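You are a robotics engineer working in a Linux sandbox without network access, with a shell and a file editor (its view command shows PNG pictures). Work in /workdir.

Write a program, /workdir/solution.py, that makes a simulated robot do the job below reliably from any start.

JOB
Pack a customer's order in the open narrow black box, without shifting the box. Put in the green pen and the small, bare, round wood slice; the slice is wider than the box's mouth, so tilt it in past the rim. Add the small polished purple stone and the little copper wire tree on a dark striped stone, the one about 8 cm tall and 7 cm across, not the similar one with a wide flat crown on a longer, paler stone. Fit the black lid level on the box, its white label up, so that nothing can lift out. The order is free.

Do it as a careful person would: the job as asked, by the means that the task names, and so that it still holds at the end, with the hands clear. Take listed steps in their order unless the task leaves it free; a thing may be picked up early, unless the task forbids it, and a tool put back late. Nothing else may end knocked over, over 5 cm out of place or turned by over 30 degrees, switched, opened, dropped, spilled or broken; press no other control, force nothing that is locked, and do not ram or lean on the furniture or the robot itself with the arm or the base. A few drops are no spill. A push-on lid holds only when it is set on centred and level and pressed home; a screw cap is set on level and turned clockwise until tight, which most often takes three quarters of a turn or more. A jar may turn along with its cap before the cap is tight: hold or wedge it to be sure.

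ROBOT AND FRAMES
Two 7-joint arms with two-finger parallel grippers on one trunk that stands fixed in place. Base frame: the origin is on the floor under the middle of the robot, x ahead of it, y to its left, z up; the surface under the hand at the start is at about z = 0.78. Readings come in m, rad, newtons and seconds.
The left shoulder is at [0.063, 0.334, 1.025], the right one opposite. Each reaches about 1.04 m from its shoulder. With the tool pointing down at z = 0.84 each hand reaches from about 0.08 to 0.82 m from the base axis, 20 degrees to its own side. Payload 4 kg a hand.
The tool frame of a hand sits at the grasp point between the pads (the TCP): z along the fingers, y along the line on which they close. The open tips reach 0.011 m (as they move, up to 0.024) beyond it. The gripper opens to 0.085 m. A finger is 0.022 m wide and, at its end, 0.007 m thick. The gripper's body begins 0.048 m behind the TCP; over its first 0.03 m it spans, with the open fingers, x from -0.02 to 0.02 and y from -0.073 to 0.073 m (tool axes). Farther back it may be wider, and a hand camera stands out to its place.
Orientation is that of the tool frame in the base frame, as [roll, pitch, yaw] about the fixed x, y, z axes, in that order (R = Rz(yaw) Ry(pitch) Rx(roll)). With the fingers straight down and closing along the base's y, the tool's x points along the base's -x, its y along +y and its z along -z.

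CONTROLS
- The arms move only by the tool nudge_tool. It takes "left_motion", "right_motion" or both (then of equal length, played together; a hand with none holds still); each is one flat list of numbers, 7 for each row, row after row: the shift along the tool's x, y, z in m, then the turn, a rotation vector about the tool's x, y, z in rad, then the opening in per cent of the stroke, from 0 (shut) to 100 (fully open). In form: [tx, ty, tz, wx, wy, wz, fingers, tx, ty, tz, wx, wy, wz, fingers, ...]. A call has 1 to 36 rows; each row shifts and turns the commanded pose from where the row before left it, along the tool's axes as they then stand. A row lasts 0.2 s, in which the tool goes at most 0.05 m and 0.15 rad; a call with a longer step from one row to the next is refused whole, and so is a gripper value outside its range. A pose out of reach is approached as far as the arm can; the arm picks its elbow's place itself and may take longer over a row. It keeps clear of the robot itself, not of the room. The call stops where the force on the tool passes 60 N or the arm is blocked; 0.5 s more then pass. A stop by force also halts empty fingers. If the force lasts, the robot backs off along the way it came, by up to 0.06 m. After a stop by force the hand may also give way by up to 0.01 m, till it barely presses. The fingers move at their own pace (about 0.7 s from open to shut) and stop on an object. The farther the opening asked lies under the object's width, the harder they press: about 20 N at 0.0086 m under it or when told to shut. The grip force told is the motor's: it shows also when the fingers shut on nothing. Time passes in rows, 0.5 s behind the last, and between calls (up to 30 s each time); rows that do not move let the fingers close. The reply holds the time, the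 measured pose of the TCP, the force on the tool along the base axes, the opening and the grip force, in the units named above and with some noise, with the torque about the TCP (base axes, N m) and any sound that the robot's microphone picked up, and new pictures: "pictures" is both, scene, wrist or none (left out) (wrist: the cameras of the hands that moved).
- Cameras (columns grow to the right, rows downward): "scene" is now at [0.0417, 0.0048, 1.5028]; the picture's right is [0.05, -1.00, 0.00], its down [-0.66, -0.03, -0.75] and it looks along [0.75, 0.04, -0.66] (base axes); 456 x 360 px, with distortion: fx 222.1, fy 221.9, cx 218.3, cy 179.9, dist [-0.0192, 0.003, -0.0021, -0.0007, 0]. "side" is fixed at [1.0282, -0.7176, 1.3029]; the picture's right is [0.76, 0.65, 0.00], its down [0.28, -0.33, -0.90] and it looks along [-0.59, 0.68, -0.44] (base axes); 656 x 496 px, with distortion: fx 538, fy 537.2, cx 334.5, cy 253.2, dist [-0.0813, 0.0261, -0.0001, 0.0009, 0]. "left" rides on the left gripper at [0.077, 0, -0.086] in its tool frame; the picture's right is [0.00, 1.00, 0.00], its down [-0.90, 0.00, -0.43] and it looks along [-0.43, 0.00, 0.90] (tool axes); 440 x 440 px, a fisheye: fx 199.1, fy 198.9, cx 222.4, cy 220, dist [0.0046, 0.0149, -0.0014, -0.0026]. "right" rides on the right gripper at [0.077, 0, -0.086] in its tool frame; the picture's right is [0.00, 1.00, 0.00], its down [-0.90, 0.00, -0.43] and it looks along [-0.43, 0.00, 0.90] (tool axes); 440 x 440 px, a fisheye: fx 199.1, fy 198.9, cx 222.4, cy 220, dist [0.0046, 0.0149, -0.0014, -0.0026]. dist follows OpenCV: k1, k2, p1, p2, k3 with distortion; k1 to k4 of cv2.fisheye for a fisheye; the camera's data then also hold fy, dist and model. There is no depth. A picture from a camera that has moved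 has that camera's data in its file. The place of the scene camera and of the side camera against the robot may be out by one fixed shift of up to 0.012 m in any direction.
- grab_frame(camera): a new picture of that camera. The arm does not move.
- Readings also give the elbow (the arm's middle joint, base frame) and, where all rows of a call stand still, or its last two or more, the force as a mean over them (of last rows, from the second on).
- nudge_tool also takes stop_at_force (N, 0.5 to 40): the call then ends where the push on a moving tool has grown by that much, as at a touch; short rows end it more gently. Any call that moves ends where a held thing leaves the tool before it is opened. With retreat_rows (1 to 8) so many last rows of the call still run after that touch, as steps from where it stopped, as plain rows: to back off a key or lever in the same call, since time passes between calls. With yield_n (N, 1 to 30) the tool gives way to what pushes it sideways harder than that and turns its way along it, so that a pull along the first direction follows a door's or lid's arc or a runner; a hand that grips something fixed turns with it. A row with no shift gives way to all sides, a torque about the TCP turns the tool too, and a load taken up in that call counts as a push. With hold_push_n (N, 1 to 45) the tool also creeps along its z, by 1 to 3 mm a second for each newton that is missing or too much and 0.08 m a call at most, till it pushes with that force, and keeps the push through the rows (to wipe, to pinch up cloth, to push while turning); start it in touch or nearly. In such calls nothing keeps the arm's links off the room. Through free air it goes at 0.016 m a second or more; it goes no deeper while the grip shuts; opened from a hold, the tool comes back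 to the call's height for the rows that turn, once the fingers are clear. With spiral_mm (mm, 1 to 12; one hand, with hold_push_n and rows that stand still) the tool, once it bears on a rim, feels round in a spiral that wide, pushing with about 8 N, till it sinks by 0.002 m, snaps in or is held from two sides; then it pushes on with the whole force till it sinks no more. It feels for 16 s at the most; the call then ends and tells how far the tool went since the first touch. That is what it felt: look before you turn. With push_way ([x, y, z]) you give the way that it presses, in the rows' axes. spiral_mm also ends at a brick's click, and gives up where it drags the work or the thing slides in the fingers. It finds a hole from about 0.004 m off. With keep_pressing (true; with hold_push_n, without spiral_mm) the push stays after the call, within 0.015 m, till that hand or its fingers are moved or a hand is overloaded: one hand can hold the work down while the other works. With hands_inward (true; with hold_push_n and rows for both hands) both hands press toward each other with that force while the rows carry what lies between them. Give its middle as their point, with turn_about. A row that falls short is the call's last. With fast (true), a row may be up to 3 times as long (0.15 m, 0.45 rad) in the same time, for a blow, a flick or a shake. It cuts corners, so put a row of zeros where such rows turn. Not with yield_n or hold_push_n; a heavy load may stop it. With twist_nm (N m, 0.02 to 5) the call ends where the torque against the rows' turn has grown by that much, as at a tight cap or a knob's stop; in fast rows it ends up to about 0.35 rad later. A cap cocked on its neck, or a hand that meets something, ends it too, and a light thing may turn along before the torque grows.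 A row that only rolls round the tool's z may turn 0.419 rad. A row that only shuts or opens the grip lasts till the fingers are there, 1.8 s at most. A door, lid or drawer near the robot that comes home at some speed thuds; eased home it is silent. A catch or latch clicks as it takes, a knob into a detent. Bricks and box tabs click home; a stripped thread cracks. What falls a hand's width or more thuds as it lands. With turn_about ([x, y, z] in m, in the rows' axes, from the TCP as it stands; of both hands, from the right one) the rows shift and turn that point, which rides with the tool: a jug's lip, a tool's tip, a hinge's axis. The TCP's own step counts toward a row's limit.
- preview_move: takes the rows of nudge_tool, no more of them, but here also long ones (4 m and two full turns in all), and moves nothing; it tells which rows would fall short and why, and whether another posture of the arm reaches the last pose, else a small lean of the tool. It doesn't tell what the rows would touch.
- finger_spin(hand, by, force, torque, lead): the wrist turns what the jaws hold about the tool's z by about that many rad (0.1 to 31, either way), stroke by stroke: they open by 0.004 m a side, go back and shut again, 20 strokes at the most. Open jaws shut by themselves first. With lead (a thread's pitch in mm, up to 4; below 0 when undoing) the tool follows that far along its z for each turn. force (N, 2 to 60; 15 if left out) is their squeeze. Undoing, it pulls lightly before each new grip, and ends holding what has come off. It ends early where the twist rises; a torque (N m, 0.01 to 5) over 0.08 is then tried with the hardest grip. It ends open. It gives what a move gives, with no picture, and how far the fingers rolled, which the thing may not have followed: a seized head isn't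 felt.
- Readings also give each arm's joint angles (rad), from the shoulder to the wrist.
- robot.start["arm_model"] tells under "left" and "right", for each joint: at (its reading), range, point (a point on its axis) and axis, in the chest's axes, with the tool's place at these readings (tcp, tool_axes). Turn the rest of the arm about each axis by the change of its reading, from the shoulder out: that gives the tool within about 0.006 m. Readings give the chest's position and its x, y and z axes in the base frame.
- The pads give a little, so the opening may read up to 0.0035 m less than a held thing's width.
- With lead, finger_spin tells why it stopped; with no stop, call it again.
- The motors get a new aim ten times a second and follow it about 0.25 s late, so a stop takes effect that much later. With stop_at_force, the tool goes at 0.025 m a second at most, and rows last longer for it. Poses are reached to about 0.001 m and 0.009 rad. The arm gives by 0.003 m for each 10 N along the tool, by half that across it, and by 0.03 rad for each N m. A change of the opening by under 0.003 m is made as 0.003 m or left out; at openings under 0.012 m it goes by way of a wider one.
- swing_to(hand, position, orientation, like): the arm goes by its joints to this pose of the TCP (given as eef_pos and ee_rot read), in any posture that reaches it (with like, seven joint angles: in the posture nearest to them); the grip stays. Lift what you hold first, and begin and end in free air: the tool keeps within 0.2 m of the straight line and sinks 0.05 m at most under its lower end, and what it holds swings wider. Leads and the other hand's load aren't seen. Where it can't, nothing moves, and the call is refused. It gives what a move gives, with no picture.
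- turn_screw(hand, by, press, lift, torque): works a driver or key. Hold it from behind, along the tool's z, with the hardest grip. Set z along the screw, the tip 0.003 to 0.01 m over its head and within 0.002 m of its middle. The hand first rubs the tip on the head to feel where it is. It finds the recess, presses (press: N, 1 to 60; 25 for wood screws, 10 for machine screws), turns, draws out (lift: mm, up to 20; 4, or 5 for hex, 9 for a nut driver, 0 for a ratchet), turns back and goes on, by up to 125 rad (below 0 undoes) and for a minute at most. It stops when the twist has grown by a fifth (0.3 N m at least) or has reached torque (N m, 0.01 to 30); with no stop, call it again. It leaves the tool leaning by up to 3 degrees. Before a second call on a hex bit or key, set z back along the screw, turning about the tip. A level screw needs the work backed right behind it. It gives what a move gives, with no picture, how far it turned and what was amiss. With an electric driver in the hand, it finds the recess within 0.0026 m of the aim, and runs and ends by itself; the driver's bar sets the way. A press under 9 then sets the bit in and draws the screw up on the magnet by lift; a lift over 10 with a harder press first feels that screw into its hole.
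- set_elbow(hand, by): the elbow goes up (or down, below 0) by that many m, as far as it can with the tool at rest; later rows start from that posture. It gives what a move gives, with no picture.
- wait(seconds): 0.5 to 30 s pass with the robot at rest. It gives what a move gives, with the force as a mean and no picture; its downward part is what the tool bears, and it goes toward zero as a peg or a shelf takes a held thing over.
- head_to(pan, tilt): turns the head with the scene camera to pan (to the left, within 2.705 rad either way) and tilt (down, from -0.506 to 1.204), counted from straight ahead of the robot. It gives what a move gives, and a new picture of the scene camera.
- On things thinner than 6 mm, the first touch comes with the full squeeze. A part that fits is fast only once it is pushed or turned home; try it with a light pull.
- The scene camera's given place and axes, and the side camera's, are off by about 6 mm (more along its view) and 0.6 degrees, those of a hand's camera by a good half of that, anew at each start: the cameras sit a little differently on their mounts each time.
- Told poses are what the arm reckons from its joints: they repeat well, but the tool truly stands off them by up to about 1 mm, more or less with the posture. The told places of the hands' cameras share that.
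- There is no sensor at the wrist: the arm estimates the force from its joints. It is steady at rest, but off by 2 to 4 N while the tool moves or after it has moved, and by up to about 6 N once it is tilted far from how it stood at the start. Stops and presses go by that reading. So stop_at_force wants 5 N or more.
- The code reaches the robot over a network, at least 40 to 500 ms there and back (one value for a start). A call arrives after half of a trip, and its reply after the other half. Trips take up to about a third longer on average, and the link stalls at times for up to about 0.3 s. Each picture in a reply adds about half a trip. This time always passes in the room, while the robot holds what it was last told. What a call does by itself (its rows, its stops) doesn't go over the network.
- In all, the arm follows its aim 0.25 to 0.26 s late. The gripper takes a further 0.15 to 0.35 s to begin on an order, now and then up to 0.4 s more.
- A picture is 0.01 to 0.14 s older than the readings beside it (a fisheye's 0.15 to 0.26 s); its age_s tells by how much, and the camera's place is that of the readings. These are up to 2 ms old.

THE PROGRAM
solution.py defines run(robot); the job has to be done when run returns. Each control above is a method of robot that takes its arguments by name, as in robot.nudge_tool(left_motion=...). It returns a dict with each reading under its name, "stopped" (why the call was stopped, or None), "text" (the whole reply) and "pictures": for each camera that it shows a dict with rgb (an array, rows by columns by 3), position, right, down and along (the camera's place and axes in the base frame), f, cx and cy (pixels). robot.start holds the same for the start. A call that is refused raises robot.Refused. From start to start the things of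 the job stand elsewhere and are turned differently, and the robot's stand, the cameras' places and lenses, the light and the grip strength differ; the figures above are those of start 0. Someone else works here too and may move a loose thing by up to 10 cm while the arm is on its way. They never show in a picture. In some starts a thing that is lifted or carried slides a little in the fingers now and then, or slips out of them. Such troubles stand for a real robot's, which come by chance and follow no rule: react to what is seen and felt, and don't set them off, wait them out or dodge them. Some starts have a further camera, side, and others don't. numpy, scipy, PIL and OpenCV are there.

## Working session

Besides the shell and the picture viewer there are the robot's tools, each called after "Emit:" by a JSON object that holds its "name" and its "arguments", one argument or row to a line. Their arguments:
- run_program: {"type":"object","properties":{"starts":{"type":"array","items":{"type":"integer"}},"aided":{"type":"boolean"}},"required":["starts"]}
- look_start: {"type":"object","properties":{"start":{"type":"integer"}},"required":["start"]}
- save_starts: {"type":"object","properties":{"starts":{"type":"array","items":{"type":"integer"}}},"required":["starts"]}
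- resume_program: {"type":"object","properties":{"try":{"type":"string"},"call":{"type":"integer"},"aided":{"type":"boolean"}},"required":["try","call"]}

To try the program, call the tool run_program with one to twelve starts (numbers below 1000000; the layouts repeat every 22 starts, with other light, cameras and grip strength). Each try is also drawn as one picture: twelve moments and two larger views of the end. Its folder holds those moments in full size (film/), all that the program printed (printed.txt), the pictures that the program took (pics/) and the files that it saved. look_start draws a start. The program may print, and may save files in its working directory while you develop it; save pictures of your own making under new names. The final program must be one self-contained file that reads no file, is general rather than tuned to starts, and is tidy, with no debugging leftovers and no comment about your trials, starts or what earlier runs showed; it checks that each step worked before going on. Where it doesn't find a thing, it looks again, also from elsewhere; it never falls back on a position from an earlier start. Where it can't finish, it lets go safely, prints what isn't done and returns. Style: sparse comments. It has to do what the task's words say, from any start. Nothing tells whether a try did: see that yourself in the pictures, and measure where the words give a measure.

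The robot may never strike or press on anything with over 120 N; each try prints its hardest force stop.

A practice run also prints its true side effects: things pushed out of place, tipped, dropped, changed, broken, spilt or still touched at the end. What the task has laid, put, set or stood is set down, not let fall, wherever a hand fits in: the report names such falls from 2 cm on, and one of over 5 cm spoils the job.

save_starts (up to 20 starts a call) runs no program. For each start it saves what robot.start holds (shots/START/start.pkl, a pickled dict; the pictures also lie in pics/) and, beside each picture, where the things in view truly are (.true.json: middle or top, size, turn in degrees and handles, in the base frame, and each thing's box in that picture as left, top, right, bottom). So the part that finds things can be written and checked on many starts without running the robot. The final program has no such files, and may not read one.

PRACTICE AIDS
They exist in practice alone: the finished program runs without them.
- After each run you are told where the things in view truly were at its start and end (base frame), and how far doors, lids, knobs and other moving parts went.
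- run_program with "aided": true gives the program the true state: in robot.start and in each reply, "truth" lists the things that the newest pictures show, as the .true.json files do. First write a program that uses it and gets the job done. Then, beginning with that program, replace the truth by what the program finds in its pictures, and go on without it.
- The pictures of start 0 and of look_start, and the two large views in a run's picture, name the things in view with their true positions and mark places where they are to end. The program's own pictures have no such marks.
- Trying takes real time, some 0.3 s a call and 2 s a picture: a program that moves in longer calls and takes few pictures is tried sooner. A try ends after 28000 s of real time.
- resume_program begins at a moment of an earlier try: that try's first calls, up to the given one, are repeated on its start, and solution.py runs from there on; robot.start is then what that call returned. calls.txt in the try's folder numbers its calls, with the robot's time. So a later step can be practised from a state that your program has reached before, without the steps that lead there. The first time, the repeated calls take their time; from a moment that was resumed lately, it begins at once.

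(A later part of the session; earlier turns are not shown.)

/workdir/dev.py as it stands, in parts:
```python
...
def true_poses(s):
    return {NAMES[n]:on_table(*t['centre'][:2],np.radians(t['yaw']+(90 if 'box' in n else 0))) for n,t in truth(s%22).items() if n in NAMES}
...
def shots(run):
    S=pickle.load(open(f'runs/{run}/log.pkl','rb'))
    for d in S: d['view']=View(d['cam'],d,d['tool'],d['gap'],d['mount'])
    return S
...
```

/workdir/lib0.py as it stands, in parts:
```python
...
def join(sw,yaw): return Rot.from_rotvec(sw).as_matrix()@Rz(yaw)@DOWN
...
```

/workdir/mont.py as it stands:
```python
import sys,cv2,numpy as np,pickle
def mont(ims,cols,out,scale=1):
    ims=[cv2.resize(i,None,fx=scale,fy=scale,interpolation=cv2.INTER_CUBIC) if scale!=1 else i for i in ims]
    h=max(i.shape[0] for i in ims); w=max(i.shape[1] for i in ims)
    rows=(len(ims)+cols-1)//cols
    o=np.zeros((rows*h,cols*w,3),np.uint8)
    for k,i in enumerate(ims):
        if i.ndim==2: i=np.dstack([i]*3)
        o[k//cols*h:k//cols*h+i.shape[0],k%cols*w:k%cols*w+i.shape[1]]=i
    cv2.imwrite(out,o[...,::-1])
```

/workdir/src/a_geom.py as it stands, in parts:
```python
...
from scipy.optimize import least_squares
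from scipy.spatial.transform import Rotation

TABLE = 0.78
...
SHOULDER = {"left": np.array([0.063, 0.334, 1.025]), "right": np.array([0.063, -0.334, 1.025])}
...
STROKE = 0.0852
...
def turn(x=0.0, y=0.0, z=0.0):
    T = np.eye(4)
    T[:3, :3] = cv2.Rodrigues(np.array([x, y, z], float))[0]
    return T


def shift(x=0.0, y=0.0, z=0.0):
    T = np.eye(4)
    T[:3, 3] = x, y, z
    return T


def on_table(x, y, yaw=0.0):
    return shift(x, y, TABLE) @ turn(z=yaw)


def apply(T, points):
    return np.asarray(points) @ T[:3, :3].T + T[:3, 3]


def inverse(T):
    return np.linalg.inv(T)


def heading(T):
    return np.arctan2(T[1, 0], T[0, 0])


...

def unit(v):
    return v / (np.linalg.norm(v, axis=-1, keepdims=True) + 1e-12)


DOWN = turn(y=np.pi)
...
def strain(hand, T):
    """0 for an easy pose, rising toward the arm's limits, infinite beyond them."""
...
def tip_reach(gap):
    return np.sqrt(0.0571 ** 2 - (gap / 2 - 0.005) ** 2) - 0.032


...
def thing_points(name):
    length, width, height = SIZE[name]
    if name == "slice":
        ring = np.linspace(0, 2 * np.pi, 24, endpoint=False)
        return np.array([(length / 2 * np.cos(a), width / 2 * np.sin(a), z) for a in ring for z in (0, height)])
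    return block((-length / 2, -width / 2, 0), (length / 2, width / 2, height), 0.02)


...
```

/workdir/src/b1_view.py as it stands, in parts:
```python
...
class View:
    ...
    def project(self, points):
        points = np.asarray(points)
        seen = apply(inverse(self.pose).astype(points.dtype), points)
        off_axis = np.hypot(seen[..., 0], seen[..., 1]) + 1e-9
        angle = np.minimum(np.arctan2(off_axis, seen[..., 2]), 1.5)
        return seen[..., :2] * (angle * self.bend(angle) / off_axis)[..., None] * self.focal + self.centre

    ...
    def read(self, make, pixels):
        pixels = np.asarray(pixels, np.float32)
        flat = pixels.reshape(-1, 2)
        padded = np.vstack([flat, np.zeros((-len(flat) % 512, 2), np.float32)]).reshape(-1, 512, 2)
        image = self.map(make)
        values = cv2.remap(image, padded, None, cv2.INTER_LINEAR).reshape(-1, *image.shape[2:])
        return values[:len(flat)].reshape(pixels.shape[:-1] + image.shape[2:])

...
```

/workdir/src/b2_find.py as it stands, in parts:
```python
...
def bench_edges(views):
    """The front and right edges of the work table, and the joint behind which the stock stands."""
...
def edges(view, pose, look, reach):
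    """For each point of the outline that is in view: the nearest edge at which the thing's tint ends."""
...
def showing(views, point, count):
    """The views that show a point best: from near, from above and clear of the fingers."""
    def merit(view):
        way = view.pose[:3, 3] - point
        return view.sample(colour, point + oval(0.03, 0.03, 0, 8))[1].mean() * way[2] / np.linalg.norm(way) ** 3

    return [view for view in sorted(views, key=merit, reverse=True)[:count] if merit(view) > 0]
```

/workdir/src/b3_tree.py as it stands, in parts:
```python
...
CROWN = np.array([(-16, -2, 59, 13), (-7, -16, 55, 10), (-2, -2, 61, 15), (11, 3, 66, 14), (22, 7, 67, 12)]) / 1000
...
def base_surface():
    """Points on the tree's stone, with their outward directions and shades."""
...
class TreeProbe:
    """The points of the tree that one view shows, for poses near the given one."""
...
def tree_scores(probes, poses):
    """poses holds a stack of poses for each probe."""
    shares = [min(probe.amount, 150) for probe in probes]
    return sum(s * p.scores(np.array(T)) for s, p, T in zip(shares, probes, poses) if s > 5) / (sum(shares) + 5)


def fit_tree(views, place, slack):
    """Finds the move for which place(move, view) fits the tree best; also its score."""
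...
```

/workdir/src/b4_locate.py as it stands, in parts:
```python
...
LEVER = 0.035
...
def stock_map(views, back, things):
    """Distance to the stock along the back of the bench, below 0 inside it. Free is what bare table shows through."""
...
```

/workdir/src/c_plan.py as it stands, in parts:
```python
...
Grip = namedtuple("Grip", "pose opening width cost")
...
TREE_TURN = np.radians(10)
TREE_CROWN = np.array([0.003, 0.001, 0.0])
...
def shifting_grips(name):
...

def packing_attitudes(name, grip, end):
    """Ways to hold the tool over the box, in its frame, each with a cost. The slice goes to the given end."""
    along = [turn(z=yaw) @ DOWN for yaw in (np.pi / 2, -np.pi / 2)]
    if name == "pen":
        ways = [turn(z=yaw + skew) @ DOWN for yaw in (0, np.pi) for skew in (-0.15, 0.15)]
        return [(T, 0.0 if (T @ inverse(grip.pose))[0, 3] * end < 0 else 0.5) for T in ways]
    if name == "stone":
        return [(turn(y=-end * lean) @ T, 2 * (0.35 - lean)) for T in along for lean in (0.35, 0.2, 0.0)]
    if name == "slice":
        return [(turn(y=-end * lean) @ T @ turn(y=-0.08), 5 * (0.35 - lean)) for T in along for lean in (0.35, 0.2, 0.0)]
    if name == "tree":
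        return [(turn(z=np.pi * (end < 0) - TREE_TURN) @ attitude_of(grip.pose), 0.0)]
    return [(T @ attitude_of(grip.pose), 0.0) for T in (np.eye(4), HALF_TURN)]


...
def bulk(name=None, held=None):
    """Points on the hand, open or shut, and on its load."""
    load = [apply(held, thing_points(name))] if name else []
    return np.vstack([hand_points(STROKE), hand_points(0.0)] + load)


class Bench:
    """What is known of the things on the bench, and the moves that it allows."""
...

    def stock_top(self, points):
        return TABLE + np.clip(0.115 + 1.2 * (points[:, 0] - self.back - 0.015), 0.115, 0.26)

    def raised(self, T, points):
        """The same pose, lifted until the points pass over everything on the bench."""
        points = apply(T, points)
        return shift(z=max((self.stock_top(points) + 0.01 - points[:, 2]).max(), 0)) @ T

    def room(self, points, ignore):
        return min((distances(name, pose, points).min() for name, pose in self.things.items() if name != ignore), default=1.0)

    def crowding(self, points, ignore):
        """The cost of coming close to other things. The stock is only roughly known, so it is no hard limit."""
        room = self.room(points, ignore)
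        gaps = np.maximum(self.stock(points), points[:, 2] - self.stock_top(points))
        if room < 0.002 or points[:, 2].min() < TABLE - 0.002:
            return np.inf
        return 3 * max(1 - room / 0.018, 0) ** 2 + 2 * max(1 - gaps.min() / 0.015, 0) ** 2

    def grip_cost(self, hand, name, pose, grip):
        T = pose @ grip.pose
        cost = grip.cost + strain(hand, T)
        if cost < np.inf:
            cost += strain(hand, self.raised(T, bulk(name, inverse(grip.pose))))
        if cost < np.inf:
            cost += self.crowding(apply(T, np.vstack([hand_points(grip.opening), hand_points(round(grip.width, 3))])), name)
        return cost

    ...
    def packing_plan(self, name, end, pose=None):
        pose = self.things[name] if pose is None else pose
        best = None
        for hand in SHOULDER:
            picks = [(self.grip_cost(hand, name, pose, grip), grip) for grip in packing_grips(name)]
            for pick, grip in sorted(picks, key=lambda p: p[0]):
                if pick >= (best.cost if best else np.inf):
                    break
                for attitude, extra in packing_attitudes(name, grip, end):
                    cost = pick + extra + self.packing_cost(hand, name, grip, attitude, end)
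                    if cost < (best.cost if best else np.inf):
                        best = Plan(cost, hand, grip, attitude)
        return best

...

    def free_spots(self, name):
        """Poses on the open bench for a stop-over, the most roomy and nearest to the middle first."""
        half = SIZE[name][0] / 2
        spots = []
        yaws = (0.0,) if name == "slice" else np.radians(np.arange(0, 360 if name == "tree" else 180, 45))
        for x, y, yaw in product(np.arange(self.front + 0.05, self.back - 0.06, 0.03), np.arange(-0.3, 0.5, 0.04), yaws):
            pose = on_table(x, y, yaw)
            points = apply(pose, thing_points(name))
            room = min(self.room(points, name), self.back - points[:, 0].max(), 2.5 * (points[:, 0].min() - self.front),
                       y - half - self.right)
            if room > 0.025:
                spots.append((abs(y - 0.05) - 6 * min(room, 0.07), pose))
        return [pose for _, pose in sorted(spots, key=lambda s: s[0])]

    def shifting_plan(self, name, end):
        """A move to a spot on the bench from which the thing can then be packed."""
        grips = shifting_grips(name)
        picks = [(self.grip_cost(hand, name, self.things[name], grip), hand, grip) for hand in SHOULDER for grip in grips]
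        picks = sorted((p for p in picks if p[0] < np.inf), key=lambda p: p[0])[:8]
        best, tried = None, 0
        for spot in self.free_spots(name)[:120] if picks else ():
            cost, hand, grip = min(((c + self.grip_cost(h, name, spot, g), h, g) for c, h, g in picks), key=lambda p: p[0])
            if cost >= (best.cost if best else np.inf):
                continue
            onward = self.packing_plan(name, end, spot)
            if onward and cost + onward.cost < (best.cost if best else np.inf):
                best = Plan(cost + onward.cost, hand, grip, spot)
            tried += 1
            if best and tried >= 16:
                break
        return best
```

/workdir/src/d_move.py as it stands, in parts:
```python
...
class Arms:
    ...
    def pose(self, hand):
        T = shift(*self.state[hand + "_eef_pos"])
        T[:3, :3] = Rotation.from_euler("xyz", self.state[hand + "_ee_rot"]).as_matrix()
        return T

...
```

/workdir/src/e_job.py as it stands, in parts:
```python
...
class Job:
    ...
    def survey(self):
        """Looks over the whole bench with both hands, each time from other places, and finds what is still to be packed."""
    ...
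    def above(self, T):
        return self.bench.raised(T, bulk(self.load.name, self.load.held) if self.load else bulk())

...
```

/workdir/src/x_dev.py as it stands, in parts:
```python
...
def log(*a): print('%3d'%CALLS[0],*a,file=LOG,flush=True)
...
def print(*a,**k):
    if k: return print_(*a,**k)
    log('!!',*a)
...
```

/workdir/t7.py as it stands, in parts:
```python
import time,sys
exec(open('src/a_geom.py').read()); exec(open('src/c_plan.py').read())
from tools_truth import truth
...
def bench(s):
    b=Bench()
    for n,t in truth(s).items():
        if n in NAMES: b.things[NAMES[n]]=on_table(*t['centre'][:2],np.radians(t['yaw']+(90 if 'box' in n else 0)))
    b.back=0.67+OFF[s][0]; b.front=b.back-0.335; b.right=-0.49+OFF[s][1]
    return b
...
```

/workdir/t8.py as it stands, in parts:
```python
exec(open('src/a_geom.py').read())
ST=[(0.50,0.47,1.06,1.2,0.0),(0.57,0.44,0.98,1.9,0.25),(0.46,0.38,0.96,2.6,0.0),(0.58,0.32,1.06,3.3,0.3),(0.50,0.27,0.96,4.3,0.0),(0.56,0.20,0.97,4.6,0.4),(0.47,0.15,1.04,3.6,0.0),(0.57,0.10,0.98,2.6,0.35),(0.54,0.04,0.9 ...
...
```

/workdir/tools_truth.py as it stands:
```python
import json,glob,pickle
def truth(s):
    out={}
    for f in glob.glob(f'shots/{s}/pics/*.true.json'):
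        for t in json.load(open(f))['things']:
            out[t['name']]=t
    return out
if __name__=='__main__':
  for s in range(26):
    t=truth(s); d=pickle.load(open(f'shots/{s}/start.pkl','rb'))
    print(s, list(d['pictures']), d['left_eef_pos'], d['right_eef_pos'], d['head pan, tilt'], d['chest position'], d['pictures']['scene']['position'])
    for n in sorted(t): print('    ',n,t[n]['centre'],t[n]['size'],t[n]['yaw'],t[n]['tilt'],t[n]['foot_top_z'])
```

```bash
cd /workdir && cat > lg.sh <<'E'
#!/bin/bash
# compact log: lg.sh RUN [starts]
for d in runs/$1_start${2:-*}; do echo "== $d"; grep -vE '  see [a-z]+ True|  table |grasp True|  first q|in_box [a-z]+ True|  in \[' $d/log.txt | sed -E "s/survey \[[^]]*\]/survey/; s/; the commanded.*//; s/true off//" | cut -c1-${W:-150}; done
E
chmod +x lg.sh; ./lg.sh 018
```

```text
== runs/018_start0
 30 survey {'box': [0.561, -0.024], 'lid': [0.537, 0.321], 'pen': [0.516, -0.191], 'stone': [0.538, -0.355], 'slice': [0.665, -0.367], 'tree': [0.762,
 30 PICK pen left cost 0.2 direct end 1 [ 0.516 -0.191] lean 26 w 0.01
 42   inhand True q 0.88 gap 0.0089 slid [0.7, 0.7, 1.1] 1.3°  [1.5, -0.8, 0.5] -0.7° tilt 26/27
 43   release pen bottom -1.5 gap 0.0089
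 47 PICK stone right cost 0.0 direct end 1 [ 0.538 -0.355] lean 0 w 0.022
 61   release stone bottom 11.9 gap 0.0221
 65 PICK slice right cost 2.2 via end 1 [ 0.665 -0.367] lean 15 w 0.068
 77   inhand True q 0.80 gap 0.0677 slid [1.2, -0.9, -0.2] 3.4°  [-0.1, -1.5, -1.6] -23.8° tilt 0/2
 78   release slice bottom 1.7 gap 0.0677
 80 PICK slice right cost 0.0 direct end 1 [0.43 0.18] lean 55 w 0.068
 90    stop: stopped in row 6 (right hand): the held thing left the tool
 90 !! slice: stopped in row 6 (right hand): the held thing left the tool
 90   release slice bottom 92.2 gap 0.0636
122 survey {'box': [0.561, -0.024], 'lid': [0.537, 0.321], 'slice': [0.421, 0.185], 'tree': [0.762, -0.003]}
122 PICK slice right cost 0.1 direct end 1 [0.421 0.185] lean 55 w 0.068
134   inhand True q 0.57 gap 0.0679 slid [2.7, 0.0, -4.4] 5.7°  [2.4, -0.6, -6.0] -16.3° tilt 62/56
135   release slice bottom 5.9 gap 0.0679
139 PICK tree right cost 2.9 via end 1 [ 0.762 -0.003] lean 28 w 0.045
143 !! tree: the tree has moved
145 PICK tree left cost 2.8 via end 1 [ 0.76  -0.005] lean 28 w 0.045
159   inhand True q 0.90 gap 0.0403 slid [-0.5, 3.7, 0.5] 2.6°  [0.4, 1.7, -1.7] 3.5° tilt 7/2
160   release tree bottom 2.3 gap 0.0403
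162 PICK tree right cost 0.0 direct end 1 [0.43 0.14] lean 0 w 0.065
173    stop: stopped in row 8 (right hand): the held thing left the tool
173 !! tree: stopped in row 8 (right hand): the held thing left the tool
173   release tree bottom 124.5 gap 0.0595
204 survey {'box': [0.562, -0.024], 'lid': [0.537, 0.321]}
206   in_box tree False
206 !! tree: the tree is not to be seen
237 survey {'box': [0.562, -0.023], 'lid': [0.538, 0.321]}
239   in_box tree False
239 !! tree: the tree is not to be seen
270 survey {'box': [0.562, -0.024], 'lid': [0.537, 0.321]}
272   in_box tree False
272 !! tree: the tree is not to be seen
303 survey {'box': [0.562, -0.023], 'lid': [0.537, 0.321]}
305   in_box tree False
305 !! tree: the tree is not to be seen
336 survey {'box': [0.562, -0.024], 'lid': [0.537, 0.321]}
338   in_box tree False
338 !! tree: the tree is not to be seen
341 !! Not done: tree, lid
== runs/018_start1
 29 survey {'box': [0.492, 0.284], 'lid': [0.501, 0.111], 'pen': [0.503, -0.057], 'stone': [0.452, -0.321], 'slice': [0.632, -0.129], 'tree': [0.666, 
 29 PICK pen left cost 0.0 via end 1 [ 0.503 -0.057] lean 0 w 0.01
 41   inhand True q 0.84 gap 0.0100 slid [-2.2, 0.8, -0.1] 24.0°  [-2.1, -2.1, 1.3] 0.2° tilt 1/24
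 42 !! pen: the pen did not reach the table
 46   inhand True q 0.80 gap 0.0095 slid [2.1, 1.7, 0.0] 0.1°  [1.6, -2.6, 2.3] 0.4° tilt 13/24
 47    stop: stopped in row 34 (left hand): the held thing left the tool
 47 !! pen: the pen did not reach the table
 47   release pen bottom 15.6 gap 0.0
 78 survey {'box': [0.491, 0.285], 'lid': [0.501, 0.111], 'pen': [0.487, -0.028], 'stone': [0.452, -0.321], 'slice': [0.631, -0.129], 'tree': [0.667, 
 78 PICK pen left cost 0.7 direct end 1 [ 0.487 -0.028] lean 26 w 0.01
 90   inhand True q 0.87 gap 0.0121 slid [-1.3, 0.6, 0.9] 1.2°  [0.3, 1.4, 1.2] 0.6° tilt 62/27
 91   release pen bottom -0.9 gap 0.0121
 95 PICK stone left cost 0.5 direct end 1 [ 0.452 -0.321] lean 30 w 0.022
108   release stone bottom 3.4 gap 0.0219
112 PICK slice left cost 0.5 direct end 1 [ 0.631 -0.129] lean 55 w 0.068
124   inhand True q 0.85 gap 0.0680 slid [1.7, 0.5, -2.5] 5.1°  [-0.6, 0.9, -2.9] -9.9° tilt 62/57
125   release slice bottom 10.8 gap 0.068
129 PICK tree left cost 1.1 via end 1 [0.667 0.059] lean 15 w 0.045
140   inhand True q 0.71 gap 0.0449 slid [-1.5, 0.0, -0.2] 3.6°  [0.7, 0.5, 0.8] -1.0° tilt 1/2
141   release tree bottom -0.7 gap 0.0449
143 PICK tree left cost 0.0 direct end 1 [ 0.552 -0.02 ] lean 0 w 0.065
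154   inhand True q 0.83 gap 0.0656 slid [2.7, -0.4, -0.7] 3.0°  [-1.1, 2.3, -1.7] -1.2° tilt 0/3
155   release tree bottom 15.1 gap 0.0656
161 PICK lid left cost 0.8 direct end 1 [0.501 0.111] lean 0 w 0.075
173   inhand False q 0.20 gap 0.0736 slid [0.0, 0.0, 0.0] 0.0°  [-1.6, 0.1, -4.3] -0.2° tilt 3/0
173 !! lid: the lid has slid in the fingers
176   inhand False q 0.00 gap 0.0736 slid [0.0, 0.0, 0.0] 0.0°  [-1.9, -0.6, -7.4] -0.3° tilt 6/0
177   release lid bottom 4.5 gap 0.0736
208 survey {'box': [0.493, 0.282], 'lid': [0.522, 0.059]}
210 PICK lid left cost 0.0 direct end 1 [0.522 0.059] lean 0 w 0.075
220    stop: stopped in row 6 (left hand): the held thing left the tool
220 !! lid: stopped in row 6 (left hand): the held thing left the tool
220   release lid bottom 99.9 gap 0.0665
251 survey {'box': [0.494, 0.281], 'lid': [0.523, 0.052]}
253 PICK lid left cost 0.0 direct end 1 [0.523 0.052] lean 0 w 0.075
265   inhand True q 0.95 gap 0.0736 slid [-0.1, 0.6, 0.2] 0.2°  [0.6, -0.8, -0.3] -0.1° tilt 0/0
266   release lid bottom 71.6 gap 0.0748
269   on q 0.95 ['lid', 'pen', 'slice', 'stone', 'tree'] pen [-9, -15] t108 z[0.783, 0.797] | box [0, -1] t0 z[0.78, 0.877] | slice [34, 5] t55 z[0.78
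270 !! The order is packed and the lid is on.
== runs/018_start4
 30 survey {'box': [0.429, 0.057], 'lid': [0.581, 0.227], 'pen': [0.538, -0.123], 'stone': [0.534, -0.263], 'slice': [0.632, -0.1], 'tree': [0.554, 0.
 30 PICK pen right cost 0.0 direct end -1 [ 0.538 -0.123] lean 26 w 0.01
 38   grasp False 0.0 21.8
 38 !! pen: the fingers missed the pen
 69 survey {'box': [0.429, 0.057], 'lid': [0.581, 0.227], 'pen': [0.455, -0.127], 'stone': [0.534, -0.263], 'slice': [0.632, -0.1], 'tree': [0.555, 0.
 69 PICK pen left cost 0.0 via end -1 [ 0.455 -0.127] lean 0 w 0.01
 78 !! pen: the pen is not between the fingers as it should be
109 survey {'box': [0.429, 0.057], 'lid': [0.581, 0.227], 'pen': [0.455, -0.126], 'stone': [0.534, -0.262], 'slice': [0.632, -0.1], 'tree': [0.555, 0.
109 PICK pen left cost 0.0 via end -1 [ 0.455 -0.126] lean 0 w 0.01
121   inhand True q 0.43 gap 0.0096 slid [0.5, 1.0, 0.1] 0.7°  [3.4, 2.2, 0.9] 0.2° tilt 179/1
122   release pen bottom -1.0 gap 0.0096
124 PICK pen left cost 0.0 direct end -1 [ 0.46 -0.14] lean 26 w 0.01
139   inhand True q 0.90 gap 0.0089 slid [0.9, 1.4, 0.7] 0.9°  [1.8, 1.5, 1.4] -0.8° tilt 154/26
140   release pen bottom -1.7 gap 0.0089
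144 PICK stone right cost 0.0 direct end -1 [ 0.534 -0.262] lean 0 w 0.022
158   release stone bottom 13.8 gap 0.0221
162 PICK slice left cost 0.0 direct end -1 [ 0.632 -0.1  ] lean 55 w 0.068
176   inhand True q 0.88 gap 0.0679 slid [3.4, -0.5, -3.8] 2.1°  [2.2, 0.2, -5.8] -38.4° tilt 62/60
177   release slice bottom 6.6 gap 0.0679
181 PICK tree left cost 0.0 direct end -1 [0.555 0.037] lean 0 w 0.065
192   inhand True q 0.88 gap 0.0653 slid [-1.4, 0.0, 0.9] 4.3°  [-1.0, 0.5, 0.9] -2.2° tilt 1/4
193   release tree bottom 13.4 gap 0.0653
199 PICK lid left cost 0.0 direct end -1 [0.581 0.227] lean 0 w 0.075
211   inhand True q 0.80 gap 0.0732 slid [-0.3, 0.4, 0.3] 0.1°  [0.6, 0.7, -0.4] 0.3° tilt 0/0
212   release lid bottom 71.8 gap 0.0749
215   on q 0.86 ['lid', 'pen', 'slice', 'stone', 'tree'] pen [9, 0] t178 z[0.784, 0.794] | box [0, 1] t0 z[0.78, 0.877] | slice [-35, 1] t39 z[0.775, 
216 !! The order is packed and the lid is on.
== runs/018_start6
 30 survey {'box': [0.587, -0.047], 'lid': [0.65, 0.421], 'pen': [0.518, -0.163], 'stone': [0.497, -0.361], 'slice': [0.633, -0.386], 'tree': [0.638, 
 30 PICK pen left cost 1.1 direct end 1 [ 0.518 -0.163] lean 26 w 0.01
 34 !! pen: the pen has moved
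 36 PICK pen left cost 1.0 direct end 1 [ 0.443 -0.198] lean 26 w 0.01
 46    stop: stopped in row 5 (left hand): the held thing left the tool
 46 !! pen: stopped in row 5 (left hand): the held thing left the tool
 46   release pen bottom 80.6 gap 0.0
 77 survey {'box': [0.586, -0.047], 'lid': [0.65, 0.422], 'pen': [0.431, -0.193], 'stone': [0.498, -0.361], 'slice': [0.633, -0.386], 'tree': [0.638, 
 77 PICK pen left cost 1.0 direct end -1 [ 0.431 -0.193] lean 26 w 0.01
 89   inhand True q 0.90 gap 0.0087 slid [0.2, -0.0, 0.2] 0.2°  [-0.1, 1.4, 2.3] -1.2° tilt 73/26
 90   release pen bottom -0.9 gap 0.0087
 94 PICK stone right cost 0.0 direct end -1 [ 0.498 -0.361] lean 0 w 0.022
108   release stone bottom 5.9 gap 0.0213
112 PICK slice left cost 2.1 direct end -1 [ 0.633 -0.386] lean 50 w 0.068
125   inhand True q 0.73 gap 0.0672 slid [4.0, -0.8, -3.6] 16.3°  [2.5, -3.6, -6.4] -4.5° tilt 58/59
126   release slice bottom 14.9 gap 0.0672
130 PICK tree right cost 0.9 via end -1 [ 0.638 -0.138] lean 0 w 0.045
142   inhand True q 0.77 gap 0.0447 slid [-4.2, -2.1, 3.3] 5.9°  [4.3, -0.9, 2.7] 2.0° tilt 0/6
143   release tree bottom -0.7 gap 0.0447
145 PICK tree right cost 0.0 direct end -1 [0.46 0.1 ] lean 0 w 0.065
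156   inhand True q 0.88 gap 0.0648 slid [1.0, -0.3, -1.2] 2.5°  [0.9, -1.7, -1.7] -2.5° tilt 0/3
157   release tree bottom 8.4 gap 0.0648
164 PICK lid left cost 2.2 direct end -1 [0.65  0.422] lean 12 w 0.075
176   inhand True q 0.89 gap 0.0741 slid [-1.0, -0.8, -0.0] 0.3°  [-1.4, 1.5, 0.6] 0.5° tilt 0/0
177 !! lid: the lid did not meet the box
180   inhand True q 0.80 gap 0.0747 slid [-1.2, 0.0, 1.0] 2.1°  [-0.7, -0.2, 0.0] -0.1° tilt 3/2
181   release lid bottom 0.1 gap 0.0747
212 survey {'box': [0.586, -0.047], 'lid': [0.579, 0.14]}
214 PICK lid left cost 0.1 direct end -1 [0.579 0.14 ] lean 0 w 0.075
225   inhand True q 0.84 gap 0.0741 slid [-0.3, -1.1, -0.2] 0.4°  [-1.7, 1.3, -0.4] 0.6° tilt 0/0
226 !! lid: the lid did not meet the box
229   inhand True q 0.89 gap 0.0747 slid [-0.9, -0.5, -2.0] 0.4°  [-1.5, 0.2, -1.3] -0.2° tilt 0/0
230   release lid bottom 1.4 gap 0.0747
261 survey {'box': [0.588, -0.047], 'lid': [0.549, 0.14]}
263 PICK lid left cost 0.1 direct end -1 [0.549 0.14 ] lean 0 w 0.075
274   inhand True q 0.85 gap 0.0741 slid [-0.1, -0.7, 2.7] 0.2°  [-1.4, 1.3, -0.9] -0.1° tilt 0/1
275 !! lid: the lid did not meet the box
279   inhand True q 0.86 gap 0.0747 slid [1.1, 0.1, 4.6] 0.4°  [-0.3, -0.8, -1.7] -0.2° tilt 0/0
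280   release lid bottom 1.8 gap 0.0747
311 survey {'box': [0.588, -0.047], 'lid': [0.52, 0.142]}
313 PICK lid left cost 0.1 direct end -1 [0.52  0.142] lean 0 w 0.075
324   inhand True q 0.85 gap 0.0741 slid [-0.4, -0.8, -0.2] 0.2°  [-0.3, 1.7, -1.0] 0.1° tilt 0/0
325 !! lid: the lid did not meet the box
328   inhand True q 0.86 gap 0.0747 slid [0.2, 0.4, 4.5] 0.6°  [1.3, -0.7, -2.0] -0.3° tilt 1/0
329   release lid bottom 1.7 gap 0.0747
361 survey {'box': [0.587, -0.047], 'lid': [0.519, 0.14]}
363 PICK lid left cost 0.1 direct end -1 [0.519 0.14 ] lean 0 w 0.075
374   inhand True q 0.86 gap 0.0741 slid [-1.0, -1.2, -0.1] 0.2°  [-1.1, 1.4, 0.2] -0.4° tilt 0/0
375 !! lid: the lid did not meet the box
378   inhand True q 0.85 gap 0.0747 slid [-0.4, 0.1, 1.0] 1.7°  [-0.4, -0.3, -1.8] -0.0° tilt 2/2
379   release lid bottom 1.2 gap 0.0747
410 survey {'box': [0.588, -0.048], 'lid': [0.521, 0.142]}
412 PICK lid left cost 0.1 direct end -1 [0.521 0.142] lean 0 w 0.075
423   inhand True q 0.86 gap 0.0741 slid [-0.7, -1.4, -0.1] 0.2°  [-0.3, 1.5, -0.5] 0.4° tilt 0/0
424 !! lid: the lid did not meet the box
427   inhand True q 0.85 gap 0.0747 slid [0.1, -0.5, 0.3] 0.4°  [0.6, 0.2, -1.9] 0.6° tilt 0/0
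428   release lid bottom 1.7 gap 0.0747
459 survey {'box': [0.588, -0.049], 'lid': [0.521, 0.142]}
461 PICK lid left cost 0.1 direct end -1 [0.521 0.142] lean 0 w 0.075
473   inhand True q 0.87 gap 0.0741 slid [-0.8, -0.7, -0.0] 0.1°  [-0.8, 1.3, -0.5] 0.1° tilt 1/0
474 !! lid: the lid did not meet the box
478   inhand True q 0.88 gap 0.0747 slid [0.3, 0.2, -1.7] 0.4°  [0.5, -0.3, -1.0] 0.4° tilt 1/1
479   release lid bottom 1.1 gap 0.0747
510 survey {'box': [0.588, -0.049], 'lid': [0.518, 0.14]}
512 PICK lid left cost 0.1 direct end -1 [0.518 0.14 ] lean 0 w 0.075
523   inhand True q 0.83 gap 0.0741 slid [-0.5, -1.5, 2.2] 0.2°  [-1.0, 1.2, 0.3] -0.2° tilt 0/0
527   inhand True q 0.81 gap 0.0747 slid [-0.3, -1.2, 4.9] 0.1°  [-1.2, 1.2, -1.1] -0.3° tilt 0/0
528 !! lid: the lid did not meet the box
530    stop: stopped in row 11 (left hand): the held thing left the tool
530 !! Not done: lid
```

```bash
cd /workdir && cat >> dev.py <<'E'
def crops(ds,point,r=0.07,size=220,n=8,out='v/a.png',extra=None):
    ims=[]
    for d in ds:
        v=d['view']; p=point(d) if callable(point) else np.array(point); c=v.project(p); s=r*v.focal[0]/np.linalg.norm(p-v.pose[:3,3]); k=size/2/s
        im=cv2.warpAffine(d['rgb'],np.array([[k,0,size/2-k*c[0]],[0,k,size/2-k*c[1]]]),(size,size),flags=cv2.INTER_CUBIC)
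        for q,col in (extra(d) if extra else []):
            for x in v.project(q): cv2.circle(im,tuple(((x-c)*k+size/2).astype(int)),1,col,-1)
        cv2.putText(im,'%d'%d['call'],(4,14),0,0.45,(255,255,0),1); ims.append(im)
    mont(ims,n,out); return ims
E
python3 - <<'E'
from dev import *
A=[d for d in shots('018_start0') if 174<d['call']<240]; p=np.array([0.421,0.035,0.803])
vs=showing([d['view'] for d in A],p,8); A=[d for d in A if d['view'] in vs]; print([d['truth'].get('tree') for d in A][:1])
a=crops(A,p)
B=shots('018_start1'); b=[cv2.resize(d['rgb'],(440,440)) for d in B if d['call'] in (41,171,173)]
B=shots('018_start4'); b+=[d['rgb'] for d in B if d['call'] in (78,)]
cv2.imwrite('v/a.png',np.vstack([np.hstack(a),np.hstack(b)])[...,::-1])
E
sed -n '176,178p;527,530p' runs/018_start6/trace.txt | cut -c1-150; sed -n '264,267p' runs/018_start1/trace.txt | cut -c1-150; grep -c set_e runs/018*/trace.txt
```

```text
[{'name': 'little copper tree', 'centre': [0.421, 0.035, 0.803], 'size': [0.073, 0.059, 0.079], 'yaw': 134.0, 'tilt': 98, 'foot_top_z': [0.762, 0.844], 'call': 182}]
176 grab_ t0.0
177 nudge t399.6 l rows 27 f71.0 pos [0.5652, -0.0483, 0.8752] gap 0.0747 grip 16.4 F [-2.2, 1.8, 6.3] q [0.79, 0.79, 0.17, 1.26, 0.0, 0.93, -0.62]
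178 nudge t401.5 l rows 6 f71.0 pos [0.5651, -0.0476, 0.9274] gap 0.0747 grip 16.0 F [-1.3, -0.2, 1.3] q [0.78, 0.74, 0.17, 1.18, 0.01, 1.06, -0.61]
527 grab_ t0.0
528 nudge t1136.4 l rows 28 f71.0 pos [0.5892, -0.0512, 0.8791] gap 0.0747 grip 17.0 F [-1.6, 1.1, 7.7] q [0.6, 0.97, -0.06, 0.84, 0.06, 1.33, -0.62]
529 nudge t1138.3 l rows 6 f71.0 pos [0.5891, -0.0512, 0.9281] gap 0.0747 grip 16.5 F [-1.3, -1.1, 0.5] q [0.6, 0.95, -0.06, 0.74, 0.05, 1.46, -0.61]
530 nudge t1141.0 l rows 16 f71.0 pos [0.486, 0.0988, 0.9329] gap 0.0696 grip 0.1 F [-0.8, 0.1, 0.0] q [0.25, 0.55, -0.38, 1.54, 0.22, 1.09, 0.56] hea
264 nudge t590.0 l rows 19 f66.0 pos [0.4936, 0.2814, 0.9295] gap 0.0736 grip 19.0 F [0.1, -1.4, -0.5] q [-0.31, 0.5, -0.61, 1.7, 0.32, 1.04, 1.47]
265 grab_ t0.0
266 nudge t596.6 l rows 27 f66.0 pos [0.494, 0.2811, 0.8749] gap 0.0748 grip 21.9 F [-0.5, -1.8, 2.8] q [-0.27, 0.57, -0.56, 1.79, 0.37, 0.88, 1.43] s
267 nudge t598.2 l rows 2 f85.2 pos [0.494, 0.2811, 0.8748] gap 0.0852 grip 0.0 F [-0.2, -1.5, 1.7] q [-0.27, 0.57, -0.56, 1.79, 0.37, 0.88, 1.43]
runs/018_start0/trace.txt:5
runs/018_start1/trace.txt:3
runs/018_start4/trace.txt:6
runs/018_start6/trace.txt:6Traceback (most recent call last):
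  File "<stdin>", line 7, in <module>
    return _nx.concatenate(arrs, 0, dtype=dtype, casting=casting)
           ~~~~~~~~~~~~~~~^^^^^^^^^^^^^^^^^^^^^^^^^^^^^^^^^^^^^^^
ValueError: all the input array dimensions except for the concatenation axis must match exactly, but along dimension 1, the array at index 0 has size 1760 and the array at index 1 has size 1320
```

View /workdir/v/a.png

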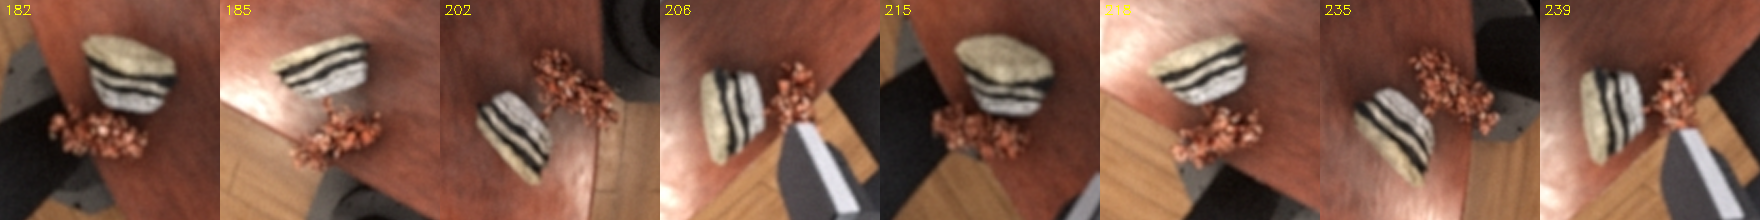

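```bash
cd /workdir && cat > lie.py <<'E'
from dev import *
C=np.array([0,0,0.0395])
def fit6(V,centre,tilt=None,keep=5):
    R=Rotation.random(6000,random_state=1).as_matrix()
    if tilt is not None: R=R[abs(np.degrees(np.arccos(R[:,2,2]))-tilt)<12]
    out=[]
    for r in R:
        T=np.eye(4); T[:3,:3]=r; T=shift(*centre)@T@shift(*-C)
        pr=[TreeProbe(v,T,every=3) for v in V[:4]]; out.append((np.atleast_1d(tree_scores(pr,[[T]]*len(pr)))[0],T))
    res=[]
    for s,T in sorted(out,key=lambda o:-o[0])[:keep]:
        place=lambda m,v=None: T@shift(*m[:3])@shift(z=.02)@turn(*m[3:]/LEVER)@shift(z=-.02)
        m,q=fit_tree(V,place,np.full(6,0.02)); res.append((q,place(m)))
    return max(res,key=lambda r:r[0])
def describe(T):
    up=T[2,:3]; return 'tilt %.0f up-azimuth %.0f z0 %.1f zc %.1f'%(np.degrees(np.arccos(up[2])),np.degrees(np.arctan2(up[1],up[0])),(T[2,3]-TABLE)*1000,(apply(T,C)[2]-TABLE)*1000)
if __name__=='__main__':
    A=[d for d in shots('018_start0') if 174<d['call']<340]; p=np.array([0.421,0.035,0.803])
    vs=showing([d['view'] for d in A],p,12); A=[d for d in A if d['view'] in vs]
    q,T=fit6(vs,p,98); print(q,describe(T),apply(T,C),np.degrees(heading(T)))
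    pts,_,sh=base_surface(); print((apply(T,pts)[:,2].min()-TABLE)*1000,(apply(T,CROWN[:,:3])[:,2]-CROWN[:,3]-TABLE)*1000)
    crops(A[:8],p,extra=lambda d:[(apply(T,pts[(sh<3)&(pts@T[2,:3]>-0.002)]),(0,255,0)),(apply(T,CROWN[:,:3]),(0,0,255))])
E
python3 lie.py
```

```text
0.6915305509177215 tilt 95 up-azimuth -82 z0 25.6 zc 22.0 [0.42032913 0.03643855 0.80196298] 134.2311479051072
-4.393335850503499 [ 6.90105006 25.33583266  6.69241822  4.14026155  3.6566422 ]
```

View /workdir/v/a.png

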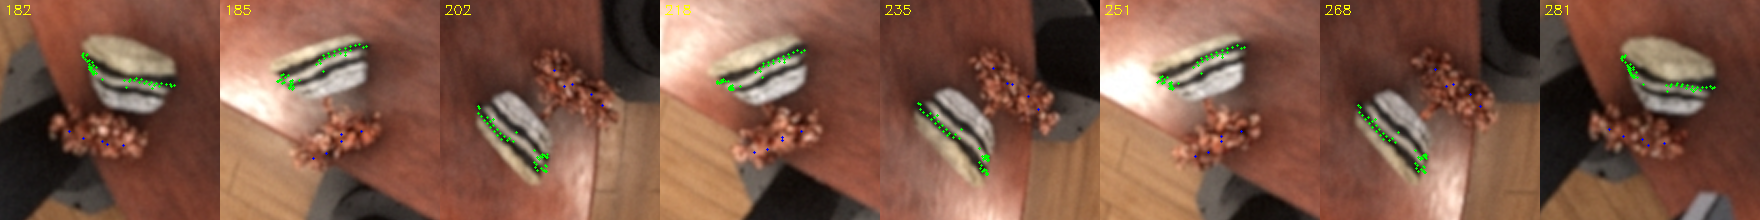

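```bash
cd /workdir && python3 - <<'E'
p='src/c_plan.py'; s=open(p).read()
s=s.replace('''def packing_attitudes(''','''def righting_grips():
    """Grips on the ends of the crown of a fallen tree, slanted so that the hand can both take it and stand it up."""
    grips = []
    for yaw, slant, (depth, aside) in product((-np.pi / 2, np.pi / 2), (50, 42, 58, 66), ((0.01, 0), (0.007, 0.002), (0.005, 0.005))):
        attitude = turn(z=TREE_TURN + yaw) @ turn(y=-np.radians(slant)) @ DOWN
        pose = shift(*TREE_CROWN) @ shift(z=0.062) @ attitude @ shift(z=depth - tip_reach(0.065))
        pose = shift(*aside * unit(-attitude[:3, 2] * (1, 1, 0))) @ pose
        grips.append(Grip(pose, STROKE, 0.065, abs(slant - 50) / 16 + 300 * aside))
    return grips


def packing_attitudes(''')
a=s.index("    def stock_top("); b=s.index("    def room(")
s=s[:a]+'''    def stock_top(self, points):
        return TABLE + np.clip(0.115 + 1.2 * (points[:, 0] - self.back - 0.015), 0.115, 0.26)

    def raised(self, T, name=None, held=None):
        """The same pose, lifted clear: an empty hand over everything, a load just over what is near it."""
        points = apply(T, bulk(name, held))
        heights = self.stock_top(points) + 0.01
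        if name:
            heights -= 2 * np.maximum(self.back - 0.04 - points[:, 0], 0)
            for other, pose in self.things.items():
                if other != name:
                    footprint = apply(pose, thing_points(other))
                    apart = cKDTree(footprint[:, :2]).query(points[:, :2])[0]
                    heights = np.maximum(heights, footprint[:, 2].max() + 0.012 - 2 * np.maximum(apart - 0.03, 0))
        return shift(z=max((np.maximum(heights, TABLE + 0.03) - points[:, 2]).max(), 0)) @ T

'''+s[b:]
s=s.replace("cost += strain(hand, self.raised(T, bulk(name, inverse(grip.pose))))","cost += strain(hand, self.raised(T))")
s=s.replace("if room < 0.002 or points[:, 2].min() < TABLE - 0.002:","if room < 0.002 or points[:, 2].min() < TABLE - 0.0005:")
s=s.replace("""        best = None
        for hand in SHOULDER:
            picks""","""        best = None
        for hand in SHOULDER if upright(pose) else ():
            picks""")
s=s.replace("        grips = shifting_grips(name)\n","        grips = shifting_grips(name) if upright(self.things[name]) else righting_grips()\n")
a=s.index("    def free_spots("); b=s.index("    def shifting_plan(")
s=s[:a]+'''    def free_spots(self, name):
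        """Poses on the open bench for a stop-over; first those that are roomy, near, and far from the table's edges."""
        spots = []
        yaws = (0.0,) if name == "slice" else np.radians(np.arange(0, 360 if name == "tree" else 180, 45))
        for x, y, yaw in product(np.arange(self.front + 0.06, self.back - 0.06, 0.03), np.arange(-0.32, 0.5, 0.04), yaws):
            pose = on_table(x, y, yaw)
            points = apply(pose, thing_points(name))
            room = min(self.room(points, name), self.back - points[:, 0].max())
            edge = (points[:, :2] - (self.front, self.right)).min()
            if min(room, edge) > 0.025:
                way = np.linalg.norm((pose - self.things[name])[:2, 3])
                spots.append((0.5 * way + 0.5 * abs(y - 0.05) - 6 * min(room, 0.06) - 3 * min(edge, 0.11), pose))
        return [pose for _, pose in sorted(spots, key=lambda s: s[0])]

'''+s[b:]
s=s.replace("self.free_spots(name)[:120] if picks","self.free_spots(name)[:400] if picks")
open(p,'w').write(s)
p='src/a_geom.py'; s=open(p).read()
s=s.replace("from scipy.spatial.transform","from scipy.spatial import cKDTree\nfrom scipy.spatial.transform")
s=s.replace('''def unit(v):''','''def upright(T):
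    return T[2, 2] > 0.9


def unit(v):''')
open(p,'w').write(s)
p='src/e_job.py'; s=open(p).read()
s=s.replace("return self.bench.raised(T, bulk(self.load.name, self.load.held) if self.load else bulk())","return self.bench.raised(T, self.load.name, self.load.held) if self.load else self.bench.raised(T)")
open(p,'w').write(s)
E
cat > t22.py <<'E'
from dev import *
V,m=survey(0); b=Bench(*bench_edges(V)); T=true_poses(0); b.stock=stock_map(V,b.back,T)
def rest(tilt,az,zc):
    R=turn(y=-np.radians(tilt))@turn(z=-np.radians(az)); return shift(z=zc)@R@shift(z=-0.0395)
for R in (rest(98,-82,0.023),rest(98,98,0.022)):
  print(R[2,:3].round(2))
  for x,y in ((0.42,0.03),(0.5,0.13),(0.65,0.15),(0.5,-0.25),(0.65,-0.3)):
    o=[];t0=time.time()
    for yaw in range(0,360,30):
        b.things={'box':T['box'],'lid':T['lid'],'tree':on_table(x,y,np.radians(yaw))@R}
        q=b.shifting_plan('tree',1); o.append('%s%.1f'%(q.hand[0],q.cost) if q else ' -- ')
    print(x,y,' '.join(o),'%.0fs'%(time.time()-t0))
E
python3 t22.py
```

```text
[ 0.14 -0.98 -0.14]
0.42 0.03  --  l1.3 l0.9 l2.6 r2.4  --   --   --  l0.8 r3.7 r0.4 r0.3 3s
0.5 0.13 r1.7  --  l2.6  --   --   --   --  l2.8 l0.8 l1.4  --  r0.0 3s
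0.65 0.15 r1.2 r4.9  --  r5.1  --   --   --   --  l30.9 l14.8 l5.8  --  2s
0.5 -0.25 l1.2  --   --  r1.1 r1.2  --   --   --  r3.3 l3.1 r0.8 l2.9 3s
0.65 -0.3 l2.2  --  r1.8 r9.0 r19.5  --   --   --   --  r4.0 r1.1 l1.8 3s
[-0.14  0.98 -0.14]
0.42 0.03  --  l1.2 l0.8 l2.5 r3.2  --   --  l4.3 l0.6 r3.6 r0.4 r0.4 4s
0.5 0.13 r1.8 l6.4 l7.2  --   --   --   --  l2.8 l0.9 l1.4  --  r0.0 3s
0.65 0.15 r1.2 l7.6  --  r4.2  --   --   --   --  l30.7 l13.0 l3.2  --  2s
0.5 -0.25 l0.5  --   --  r1.1 r1.1  --   --   --  l3.2 l2.9 r0.9 l2.8 3s
0.65 -0.3 l2.5  --  r2.8 r12.0 r24.4  --   --   --   --  r1.4 r1.2 l1.4 3s
```

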